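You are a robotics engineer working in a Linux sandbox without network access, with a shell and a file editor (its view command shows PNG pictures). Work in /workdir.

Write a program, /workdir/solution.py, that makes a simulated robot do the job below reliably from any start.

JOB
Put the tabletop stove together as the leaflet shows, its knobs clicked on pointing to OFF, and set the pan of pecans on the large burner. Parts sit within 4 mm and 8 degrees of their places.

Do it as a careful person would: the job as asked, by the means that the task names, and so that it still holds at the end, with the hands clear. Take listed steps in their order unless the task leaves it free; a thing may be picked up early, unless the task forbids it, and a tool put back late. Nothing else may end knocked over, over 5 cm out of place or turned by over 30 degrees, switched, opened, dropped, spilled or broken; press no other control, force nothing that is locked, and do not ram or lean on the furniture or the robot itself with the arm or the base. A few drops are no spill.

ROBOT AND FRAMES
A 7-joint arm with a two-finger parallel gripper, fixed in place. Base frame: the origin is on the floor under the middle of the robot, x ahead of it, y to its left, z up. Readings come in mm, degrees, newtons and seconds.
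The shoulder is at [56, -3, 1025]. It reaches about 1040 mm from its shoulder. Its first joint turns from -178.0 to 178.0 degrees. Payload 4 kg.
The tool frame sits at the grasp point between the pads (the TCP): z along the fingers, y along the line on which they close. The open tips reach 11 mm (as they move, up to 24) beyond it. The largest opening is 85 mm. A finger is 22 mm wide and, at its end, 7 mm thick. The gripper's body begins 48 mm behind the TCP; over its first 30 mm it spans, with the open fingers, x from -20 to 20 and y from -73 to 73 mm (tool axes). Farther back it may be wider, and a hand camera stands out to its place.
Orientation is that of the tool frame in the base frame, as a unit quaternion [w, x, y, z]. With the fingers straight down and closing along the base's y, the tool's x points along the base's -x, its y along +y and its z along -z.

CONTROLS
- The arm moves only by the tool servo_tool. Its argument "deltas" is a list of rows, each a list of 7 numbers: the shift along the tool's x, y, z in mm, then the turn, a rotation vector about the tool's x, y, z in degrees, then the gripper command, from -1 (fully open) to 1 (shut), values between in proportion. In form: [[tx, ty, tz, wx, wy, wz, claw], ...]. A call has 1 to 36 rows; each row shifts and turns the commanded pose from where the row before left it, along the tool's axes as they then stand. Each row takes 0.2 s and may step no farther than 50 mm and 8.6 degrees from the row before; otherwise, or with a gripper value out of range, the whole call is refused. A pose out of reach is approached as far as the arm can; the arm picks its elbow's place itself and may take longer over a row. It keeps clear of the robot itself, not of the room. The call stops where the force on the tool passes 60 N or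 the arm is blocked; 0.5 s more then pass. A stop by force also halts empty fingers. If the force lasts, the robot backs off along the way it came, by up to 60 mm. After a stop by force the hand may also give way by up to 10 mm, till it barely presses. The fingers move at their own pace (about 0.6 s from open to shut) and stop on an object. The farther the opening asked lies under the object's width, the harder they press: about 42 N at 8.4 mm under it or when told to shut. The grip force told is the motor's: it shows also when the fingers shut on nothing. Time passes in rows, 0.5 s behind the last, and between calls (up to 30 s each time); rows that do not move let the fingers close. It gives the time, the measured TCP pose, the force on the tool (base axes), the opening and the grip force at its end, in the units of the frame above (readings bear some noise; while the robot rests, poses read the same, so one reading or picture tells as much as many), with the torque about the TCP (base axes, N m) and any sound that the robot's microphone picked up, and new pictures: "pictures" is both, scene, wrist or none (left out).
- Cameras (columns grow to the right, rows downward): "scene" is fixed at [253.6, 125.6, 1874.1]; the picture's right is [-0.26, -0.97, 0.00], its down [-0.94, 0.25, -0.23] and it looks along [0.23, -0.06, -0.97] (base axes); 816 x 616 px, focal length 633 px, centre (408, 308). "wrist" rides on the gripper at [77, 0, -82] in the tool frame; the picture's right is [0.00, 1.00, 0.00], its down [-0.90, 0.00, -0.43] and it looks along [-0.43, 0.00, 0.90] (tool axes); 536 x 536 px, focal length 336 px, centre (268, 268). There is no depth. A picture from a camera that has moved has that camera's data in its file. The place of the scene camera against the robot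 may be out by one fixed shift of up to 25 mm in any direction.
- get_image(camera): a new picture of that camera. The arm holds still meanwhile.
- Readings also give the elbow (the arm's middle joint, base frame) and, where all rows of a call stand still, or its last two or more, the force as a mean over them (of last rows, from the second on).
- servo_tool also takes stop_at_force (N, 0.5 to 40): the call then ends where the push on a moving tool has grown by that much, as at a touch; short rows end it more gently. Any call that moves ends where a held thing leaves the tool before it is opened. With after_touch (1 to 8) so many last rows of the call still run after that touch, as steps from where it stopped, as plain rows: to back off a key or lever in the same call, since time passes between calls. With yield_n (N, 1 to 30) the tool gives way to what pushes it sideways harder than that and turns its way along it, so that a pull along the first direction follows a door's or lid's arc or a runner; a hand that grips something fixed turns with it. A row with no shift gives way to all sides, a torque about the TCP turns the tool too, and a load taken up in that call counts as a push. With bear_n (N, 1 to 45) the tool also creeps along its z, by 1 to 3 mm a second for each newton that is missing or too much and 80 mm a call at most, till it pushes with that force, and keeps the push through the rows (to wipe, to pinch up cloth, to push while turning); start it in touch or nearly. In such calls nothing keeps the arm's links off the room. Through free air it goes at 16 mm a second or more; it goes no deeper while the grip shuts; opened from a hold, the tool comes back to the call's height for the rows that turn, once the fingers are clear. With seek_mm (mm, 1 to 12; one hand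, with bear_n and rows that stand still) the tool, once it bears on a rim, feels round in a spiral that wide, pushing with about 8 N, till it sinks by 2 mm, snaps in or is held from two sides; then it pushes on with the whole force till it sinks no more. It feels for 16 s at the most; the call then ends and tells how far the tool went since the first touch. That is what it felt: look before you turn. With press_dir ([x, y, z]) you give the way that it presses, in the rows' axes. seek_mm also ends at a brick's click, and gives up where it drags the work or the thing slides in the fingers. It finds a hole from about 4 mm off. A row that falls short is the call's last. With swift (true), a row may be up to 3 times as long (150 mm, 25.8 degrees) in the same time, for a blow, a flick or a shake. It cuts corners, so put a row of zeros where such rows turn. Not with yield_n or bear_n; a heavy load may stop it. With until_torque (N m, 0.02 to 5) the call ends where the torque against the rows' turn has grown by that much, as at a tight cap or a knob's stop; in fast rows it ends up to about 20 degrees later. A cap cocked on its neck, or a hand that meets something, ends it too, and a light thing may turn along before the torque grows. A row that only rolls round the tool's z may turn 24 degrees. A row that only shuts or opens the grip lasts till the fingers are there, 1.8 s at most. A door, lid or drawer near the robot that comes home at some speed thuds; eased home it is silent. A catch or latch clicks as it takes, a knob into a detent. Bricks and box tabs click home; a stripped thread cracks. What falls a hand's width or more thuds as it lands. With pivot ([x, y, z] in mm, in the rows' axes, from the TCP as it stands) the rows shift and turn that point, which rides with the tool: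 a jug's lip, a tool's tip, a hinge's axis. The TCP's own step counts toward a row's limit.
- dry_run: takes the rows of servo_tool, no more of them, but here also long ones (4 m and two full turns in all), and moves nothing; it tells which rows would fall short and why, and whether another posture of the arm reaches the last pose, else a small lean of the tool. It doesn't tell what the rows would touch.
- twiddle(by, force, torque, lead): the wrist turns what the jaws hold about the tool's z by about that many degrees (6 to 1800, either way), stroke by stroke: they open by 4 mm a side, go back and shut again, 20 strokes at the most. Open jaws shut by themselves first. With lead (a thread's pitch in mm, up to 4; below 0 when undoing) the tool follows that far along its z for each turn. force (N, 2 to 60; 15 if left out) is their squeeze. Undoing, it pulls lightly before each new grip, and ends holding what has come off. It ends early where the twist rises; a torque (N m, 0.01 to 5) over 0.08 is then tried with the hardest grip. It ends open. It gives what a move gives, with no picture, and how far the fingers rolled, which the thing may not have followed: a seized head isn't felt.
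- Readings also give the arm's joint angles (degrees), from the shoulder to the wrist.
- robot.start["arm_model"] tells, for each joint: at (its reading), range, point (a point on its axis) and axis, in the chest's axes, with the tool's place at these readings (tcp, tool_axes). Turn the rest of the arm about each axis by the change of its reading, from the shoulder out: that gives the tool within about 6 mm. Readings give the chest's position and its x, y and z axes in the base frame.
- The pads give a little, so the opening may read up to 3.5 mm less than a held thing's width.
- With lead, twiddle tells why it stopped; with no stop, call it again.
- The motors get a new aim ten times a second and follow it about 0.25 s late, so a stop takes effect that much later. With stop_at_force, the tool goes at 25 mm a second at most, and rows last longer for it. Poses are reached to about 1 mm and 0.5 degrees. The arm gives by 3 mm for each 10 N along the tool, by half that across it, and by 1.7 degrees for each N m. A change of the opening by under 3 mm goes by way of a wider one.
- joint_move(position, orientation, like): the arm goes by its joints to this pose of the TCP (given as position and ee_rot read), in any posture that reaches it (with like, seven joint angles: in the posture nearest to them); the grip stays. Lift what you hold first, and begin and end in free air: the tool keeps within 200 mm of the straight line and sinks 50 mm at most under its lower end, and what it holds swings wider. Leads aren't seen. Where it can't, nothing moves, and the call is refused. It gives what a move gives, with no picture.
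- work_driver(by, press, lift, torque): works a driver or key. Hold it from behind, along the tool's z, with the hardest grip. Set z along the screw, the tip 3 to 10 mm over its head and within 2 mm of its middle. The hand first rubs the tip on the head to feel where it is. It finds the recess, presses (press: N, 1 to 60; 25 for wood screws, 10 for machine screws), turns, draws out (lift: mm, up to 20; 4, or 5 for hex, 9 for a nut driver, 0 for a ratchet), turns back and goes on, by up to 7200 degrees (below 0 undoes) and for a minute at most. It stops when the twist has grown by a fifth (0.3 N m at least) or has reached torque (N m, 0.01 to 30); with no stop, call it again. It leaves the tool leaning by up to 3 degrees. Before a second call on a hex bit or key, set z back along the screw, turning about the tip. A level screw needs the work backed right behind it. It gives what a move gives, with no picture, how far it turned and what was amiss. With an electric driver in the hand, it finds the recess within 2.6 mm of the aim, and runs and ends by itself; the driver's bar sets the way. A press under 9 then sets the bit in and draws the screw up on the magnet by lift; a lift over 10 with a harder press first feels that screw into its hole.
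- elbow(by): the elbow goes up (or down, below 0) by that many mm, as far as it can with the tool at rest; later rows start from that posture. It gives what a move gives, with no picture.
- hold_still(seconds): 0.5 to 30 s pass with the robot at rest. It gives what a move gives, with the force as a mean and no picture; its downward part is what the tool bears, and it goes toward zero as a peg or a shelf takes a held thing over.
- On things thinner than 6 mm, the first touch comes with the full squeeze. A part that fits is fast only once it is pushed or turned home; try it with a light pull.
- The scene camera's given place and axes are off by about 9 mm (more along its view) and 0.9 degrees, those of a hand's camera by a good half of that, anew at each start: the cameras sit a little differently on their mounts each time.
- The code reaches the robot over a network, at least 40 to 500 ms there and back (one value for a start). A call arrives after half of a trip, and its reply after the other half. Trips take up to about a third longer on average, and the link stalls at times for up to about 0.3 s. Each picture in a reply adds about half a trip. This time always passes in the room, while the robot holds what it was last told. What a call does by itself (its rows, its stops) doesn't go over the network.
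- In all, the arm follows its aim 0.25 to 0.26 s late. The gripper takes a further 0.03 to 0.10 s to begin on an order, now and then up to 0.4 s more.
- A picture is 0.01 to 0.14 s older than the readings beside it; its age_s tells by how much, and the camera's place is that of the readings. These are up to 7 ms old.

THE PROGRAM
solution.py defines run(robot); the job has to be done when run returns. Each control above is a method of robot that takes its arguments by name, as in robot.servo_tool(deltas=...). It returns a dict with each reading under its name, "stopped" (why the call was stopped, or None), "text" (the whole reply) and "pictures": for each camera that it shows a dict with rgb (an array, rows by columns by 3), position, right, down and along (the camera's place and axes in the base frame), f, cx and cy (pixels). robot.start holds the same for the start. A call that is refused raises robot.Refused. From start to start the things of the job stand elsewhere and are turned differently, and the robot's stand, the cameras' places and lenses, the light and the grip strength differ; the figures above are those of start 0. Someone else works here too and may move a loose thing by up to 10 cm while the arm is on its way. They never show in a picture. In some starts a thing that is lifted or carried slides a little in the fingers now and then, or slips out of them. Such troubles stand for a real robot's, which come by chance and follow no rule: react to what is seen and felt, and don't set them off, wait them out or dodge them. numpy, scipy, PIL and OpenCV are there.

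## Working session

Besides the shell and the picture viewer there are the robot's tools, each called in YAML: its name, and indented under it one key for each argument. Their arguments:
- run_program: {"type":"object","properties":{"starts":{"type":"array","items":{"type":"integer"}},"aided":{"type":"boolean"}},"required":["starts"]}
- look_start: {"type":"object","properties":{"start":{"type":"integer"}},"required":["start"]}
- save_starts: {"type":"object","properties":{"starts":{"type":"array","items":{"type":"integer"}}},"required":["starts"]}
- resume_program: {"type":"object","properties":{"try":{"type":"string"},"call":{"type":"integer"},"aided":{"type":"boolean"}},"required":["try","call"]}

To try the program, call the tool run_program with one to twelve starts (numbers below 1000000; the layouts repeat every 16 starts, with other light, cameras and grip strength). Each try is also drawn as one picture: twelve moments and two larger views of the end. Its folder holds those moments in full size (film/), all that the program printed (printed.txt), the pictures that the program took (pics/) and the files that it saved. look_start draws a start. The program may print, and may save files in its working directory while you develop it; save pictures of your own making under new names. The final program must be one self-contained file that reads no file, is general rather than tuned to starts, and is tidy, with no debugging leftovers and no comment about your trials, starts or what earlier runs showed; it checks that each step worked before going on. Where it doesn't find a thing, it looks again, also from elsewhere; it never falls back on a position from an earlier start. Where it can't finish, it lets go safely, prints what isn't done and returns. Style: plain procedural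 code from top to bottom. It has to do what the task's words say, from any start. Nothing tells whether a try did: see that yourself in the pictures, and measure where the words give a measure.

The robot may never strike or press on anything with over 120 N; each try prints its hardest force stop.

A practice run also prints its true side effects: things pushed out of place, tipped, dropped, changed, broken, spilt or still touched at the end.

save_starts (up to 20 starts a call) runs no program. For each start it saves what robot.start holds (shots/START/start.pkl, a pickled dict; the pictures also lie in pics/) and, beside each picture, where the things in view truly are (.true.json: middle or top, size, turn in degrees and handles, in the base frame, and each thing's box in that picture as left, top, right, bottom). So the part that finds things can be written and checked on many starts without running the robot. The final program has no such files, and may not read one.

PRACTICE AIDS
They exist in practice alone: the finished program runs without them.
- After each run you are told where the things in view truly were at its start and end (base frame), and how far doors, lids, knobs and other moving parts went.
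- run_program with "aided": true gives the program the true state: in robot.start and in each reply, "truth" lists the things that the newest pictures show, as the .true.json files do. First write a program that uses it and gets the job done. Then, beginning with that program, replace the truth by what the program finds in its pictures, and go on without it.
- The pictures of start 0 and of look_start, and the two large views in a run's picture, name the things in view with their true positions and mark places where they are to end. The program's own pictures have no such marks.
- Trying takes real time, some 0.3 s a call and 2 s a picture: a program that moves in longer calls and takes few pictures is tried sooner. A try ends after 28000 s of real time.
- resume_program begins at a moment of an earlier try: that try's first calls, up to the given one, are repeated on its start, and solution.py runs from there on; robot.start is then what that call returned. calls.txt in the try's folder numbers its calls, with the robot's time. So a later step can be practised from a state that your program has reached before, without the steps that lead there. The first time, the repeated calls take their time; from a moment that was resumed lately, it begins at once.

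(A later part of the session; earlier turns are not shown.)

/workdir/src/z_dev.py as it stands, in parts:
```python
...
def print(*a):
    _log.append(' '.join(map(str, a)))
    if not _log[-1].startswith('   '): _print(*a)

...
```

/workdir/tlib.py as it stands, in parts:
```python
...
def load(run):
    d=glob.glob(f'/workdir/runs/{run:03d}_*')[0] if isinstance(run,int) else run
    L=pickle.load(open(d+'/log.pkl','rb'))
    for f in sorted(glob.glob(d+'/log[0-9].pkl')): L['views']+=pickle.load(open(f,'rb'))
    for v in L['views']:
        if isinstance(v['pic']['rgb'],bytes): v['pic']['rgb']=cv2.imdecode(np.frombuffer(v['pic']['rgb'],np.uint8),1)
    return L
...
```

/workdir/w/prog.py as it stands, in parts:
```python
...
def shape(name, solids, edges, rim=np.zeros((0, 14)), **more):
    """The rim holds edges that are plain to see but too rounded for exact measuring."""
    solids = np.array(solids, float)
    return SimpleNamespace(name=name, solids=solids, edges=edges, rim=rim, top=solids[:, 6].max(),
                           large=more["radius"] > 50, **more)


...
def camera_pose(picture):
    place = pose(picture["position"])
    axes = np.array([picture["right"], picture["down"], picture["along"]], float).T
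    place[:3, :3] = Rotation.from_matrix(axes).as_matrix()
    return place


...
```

```bash
cd /workdir && python - <<'EOF'
import numpy as np
R={
40012:((416,-65,-90),(482,86,61),[(318,34,-90),(320,-166,-89)],[(454,35,-180),(457,-165,0)]),
41021:((580,-25,-90),(650,123,60),[(483,75,-90),(483,-125,-90)],[(620,75,180),(620,-126,90)]),
42030:((480,25,-90),(549,174,60),[(383,125,-90),(383,-75,-89)],[(521,125,-180),(521,-76,0)]),
43039:((425,-68,-91),(499,79,57),[(331,35,-92),(326,-165,-91)],[(469,31,-1),(464,-169,89)]),
44003:((516,-132,-90),(584,18,60),[(419,-32,-91),(419,-232,-90)],[(556,-31,0),(555,-232,-180)]),
45010:((422,22,83),(338,-119,-125),[(505,-90,84),(531,108,83)],[(370,-71,-7),(396,126,-8)]),
46020:((427,-123,-86),(490,30,61),[(324,-30,-87),(337,-229,-87)],[(461,-21,4),(474,-221,4)]),
47045:((464,-125,-89),(531,24,60),[(366,-26,-90),(368,-226,-89)],[(503,-25,0),(506,-225,1)]),
48012:((416,-65,-90),(483,87,61),[(318,35,-89),(320,-165,-89)],[(455,35,-179),(458,-164,0)]),
49021:((580,-25,-90),(648,124,61),[(483,75,-90),(483,-125,-89)],[(621,76,180),(620,-126,90)]),
50030:((480,25,-90),(549,176,61),[(383,125,-91),(383,-75,-90)],[(520,124,-180),(520,-75,0)]),
51039:((425,-68,-91),(495,81,62),[(331,35,-92),(326,-165,-91)],[(469,31,-1),(464,-168,89)]),
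}
def rot(a): a=np.radians(a); return np.array([[np.cos(a),-np.sin(a)],[np.sin(a),np.cos(a)]])
w=lambda a,p:(a+p/2)%p-p/2
for s,(st,pan,kn,gr) in R.items():
    at=lambda p:np.array(st[:2])+rot(st[2]+90)@p
    bowl=np.array(pan[:2])-rot(pan[2])@(57.5,0)
    print(s,'pan %.1f'%np.linalg.norm(bowl-at((40,100))),
      'knobs',[(round(float(np.linalg.norm(k[:2]-at((-97,y)))),1),w(k[2]-st[2],360)) for k,y in zip(kn,(100,-100))],
      'grates',[(round(float(np.linalg.norm(k[:2]-at((40,y)))),1),w(k[2]-st[2],90)) for k,y in zip(gr,(100,-100))])
EOF
for d in runs/037_* runs/038_*; do echo -n "$d snaps $(grep -ci snap $d/calls.txt) pics $(ls $d/pics/*.png | wc -l); "; cmp -s $d/solution.py solution.py && echo same || echo DIFF; done; ls runs/038_start51039/pics | tail -22; tail -5 runs/038_start51039/calls.txt | cut -c1-200
```

```text
40012 pan 2.0 knobs [(1.4, 0.0), (1.4, 1.0)] grates [(2.0, 0.0), (1.0, 0.0)]
41021 pan 2.2 knobs [(0.0, 0.0), (0.0, 0.0)] grates [(0.0, 0.0), (1.0, 0.0)]
42030 pan 0.8 knobs [(0.0, 0.0), (0.0, 1.0)] grates [(1.0, 0.0), (1.4, 0.0)]
43039 pan 1.1 knobs [(1.8, -1.0), (1.3, 0.0)] grates [(2.3, 0.0), (0.8, 0.0)]
44003 pan 0.8 knobs [(0.0, -1.0), (0.0, 0.0)] grates [(1.0, 0.0), (1.0, 0.0)]
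45010 pan 1.0 knobs [(1.4, 1.0), (1.5, 0.0)] grates [(1.4, 0.0), (1.5, -1.0)]
46020 pan 2.2 knobs [(0.7, -1.0), (0.6, -1.0)] grates [(1.2, 0.0), (1.0, 0.0)]
47045 pan 1.5 knobs [(1.0, -1.0), (1.0, 0.0)] grates [(1.0, -1.0), (0.8, 0.0)]
48012 pan 1.9 knobs [(1.0, 1.0), (1.0, 1.0)] grates [(1.0, 1.0), (2.2, 0.0)]
49021 pan 1.3 knobs [(0.0, 0.0), (0.0, 1.0)] grates [(1.4, 0.0), (1.0, 0.0)]
50030 pan 1.3 knobs [(0.0, -1.0), (0.0, 0.0)] grates [(1.0, 0.0), (0.0, 0.0)]
51039 pan 1.6 knobs [(1.8, -1.0), (1.3, 0.0)] grates [(2.3, 0.0), (1.0, 0.0)]
runs/037_start20000 snaps 0 pics 95; same
runs/037_start21009 snaps 0 pics 85; same
runs/037_start22018 snaps 0 pics 85; same
runs/037_start23027 snaps 0 pics 77; same
runs/037_start24036 snaps 0 pics 80; same
runs/037_start25045 snaps 0 pics 92; same
runs/037_start26054 snaps 0 pics 85; same
runs/037_start27063 snaps 0 pics 85; same
runs/037_start28072 snaps 0 pics 96; same
runs/037_start29081 snaps 0 pics 83; same
runs/037_start30090 snaps 0 pics 78; same
runs/037_start31099 snaps 0 pics 87; same
runs/038_start40012 snaps 0 pics 77; same
runs/038_start41021 snaps 0 pics 77; same
runs/038_start42030 snaps 0 pics 77; same
runs/038_start43039 snaps 0 pics 85; same
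runs/038_start44003 snaps 0 pics 91; same
runs/038_start45010 snaps 0 pics 88; same
runs/038_start46020 snaps 0 pics 129; same
runs/038_start47045 snaps 0 pics 85; same
runs/038_start48012 snaps 0 pics 85; same
runs/038_start49021 snaps 0 pics 105; same
runs/038_start50030 snaps 0 pics 79; same
runs/038_start51039 snaps 0 pics 77; same
236_wrist.json
236_wrist.png
240_wrist.json
240_wrist.png
245_wrist.json
245_wrist.png
250_wrist.json
250_wrist.png
253_wrist.json
253_wrist.png
255_wrist.json
255_wrist.png
257_wrist.json
257_wrist.png
260_wrist.json
260_wrist.png
267_wrist.json
267_wrist.png
271_wrist.json
271_wrist.png
273_wrist.json
273_wrist.png
226 570.0 s servo_tool
227 572.8 s servo_tool
228 572.9 s get_image
229 576.7 s servo_tool
230 576.8 s get_image
```

```bash
cd /workdir && python - <<'EOF'
import glob,json,cv2,numpy as np
tiles=[]
for d in sorted(glob.glob('runs/03[78]_start*')):
    js=sorted(glob.glob(d+'/pics/*_wrist.json'))
    P=[np.array(json.load(open(j))['position']) for j in js]
    same=[i for i in range(len(js)-1) if np.linalg.norm(P[i]-P[-1])<6]
    im=cv2.imread(js[same[-1]].replace('.json','.png'))
    h,w=im.shape[:2]
    im=cv2.resize(im[int(.1*h):int(.8*h),int(.08*w):int(.92*w)],(300,250))
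    cv2.putText(im,d.split('start')[1],(4,16),0,.55,(0,255,255),2)
    tiles.append(im)
cv2.imwrite('w/o.png',np.vstack([np.hstack(tiles[i:i+6]) for i in range(0,24,6)]))
EOF
```

```text
(no output)
```

View /workdir/w/o.png

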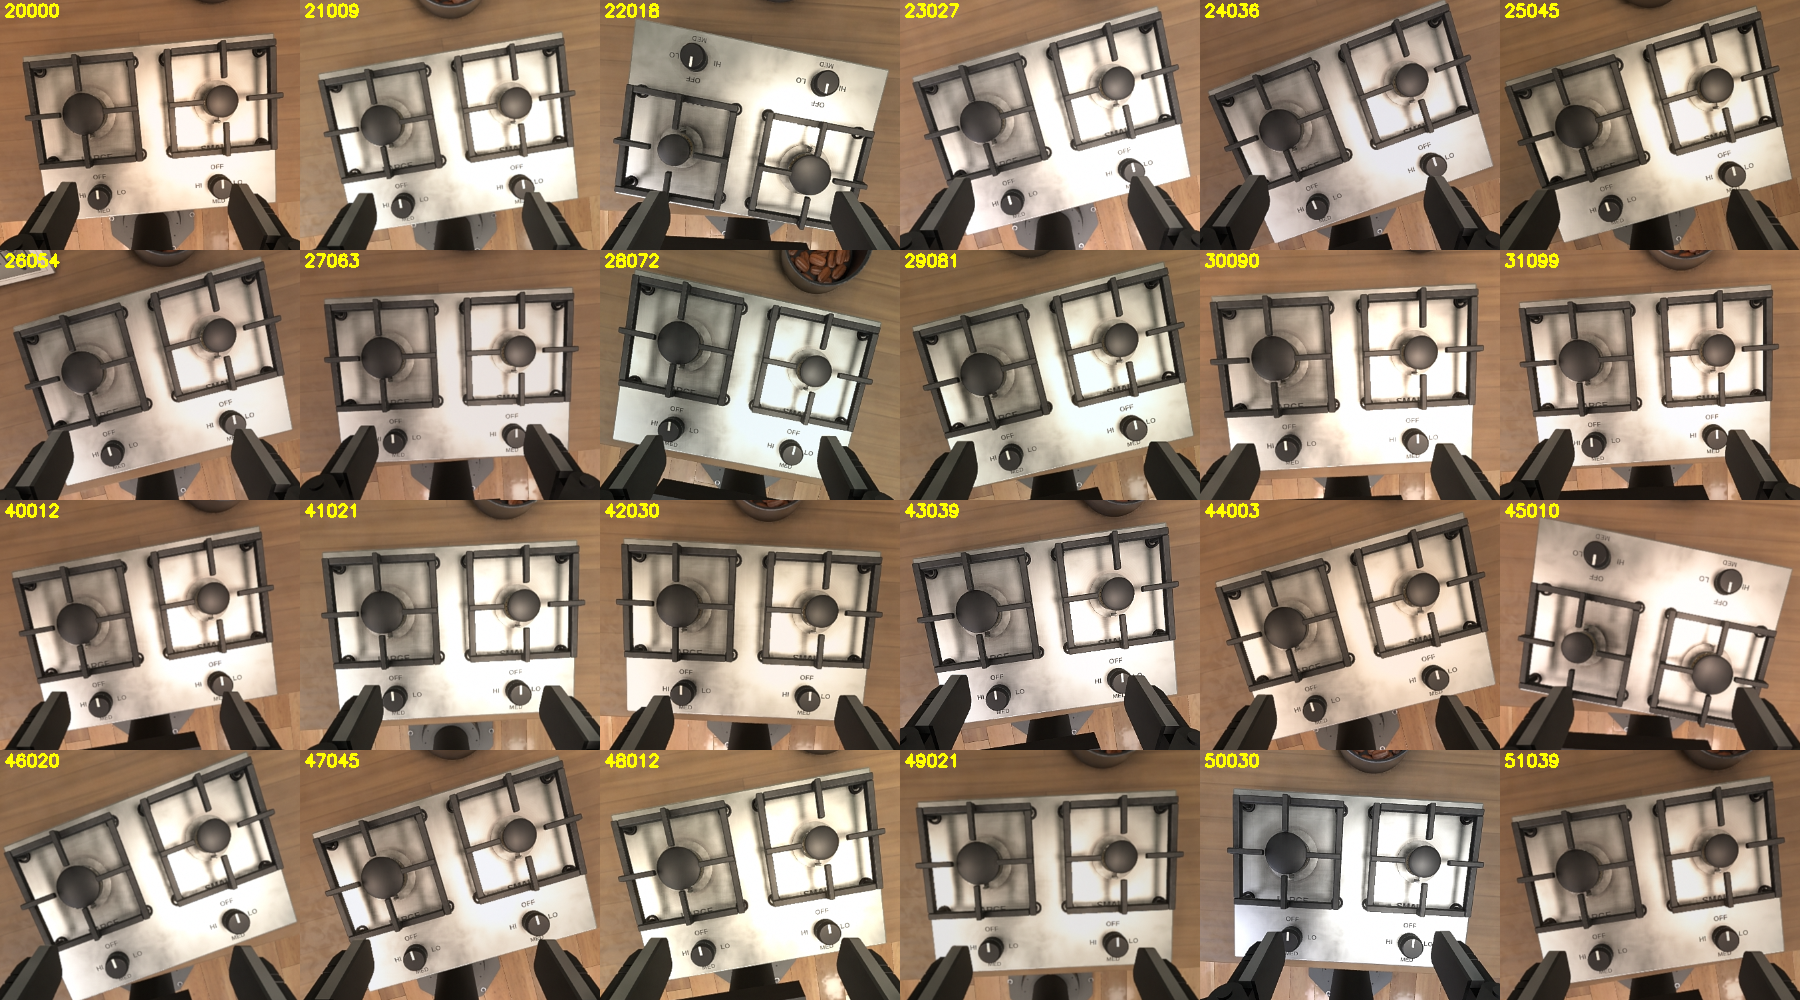

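```bash
cd /workdir && cat runs/03[78]_start*/printed.txt | sed -E 's/the (large |small )?(burner base|flame ring|burner cap|grate|knob|pan)/X/g' | sort | uniq -c; grep -l slipped runs/03[78]_start*/printed.txt | wc -l; cmp solution.py w/final_v2.py && echo final; grep -nE "open\(|pickle|imread|imwrite|truth|np\.load|trial|debug" solution.py; grep -n "^import\|^from\|print(" solution.py
```

```text
     10 Again: X has slipped out of the fingers.
      7 Again: X is not between the fingers.
      1 Again: X lay in the way of X.
      3 Again: the fingers met something on the way to X.
     24 The stove is together and X stands on the large burner.
8
final
9:from contextlib import suppress
10:from functools import cache
11:from itertools import chain
12:from types import SimpleNamespace
14:import cv2
15:import numpy as np
16:from scipy.optimize import least_squares
17:from scipy.spatial import cKDTree
18:from scipy.spatial.transform import Rotation
1663:            print(f"Again: {mishap}.")
1683:        print("The stove is together and the pan stands on the large burner.")
1685:        print(f"Stopped: {trouble}.")
1688:        print("Not in place:", ", ".join(part.shape.name for part in job.parts if not part.done))
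```

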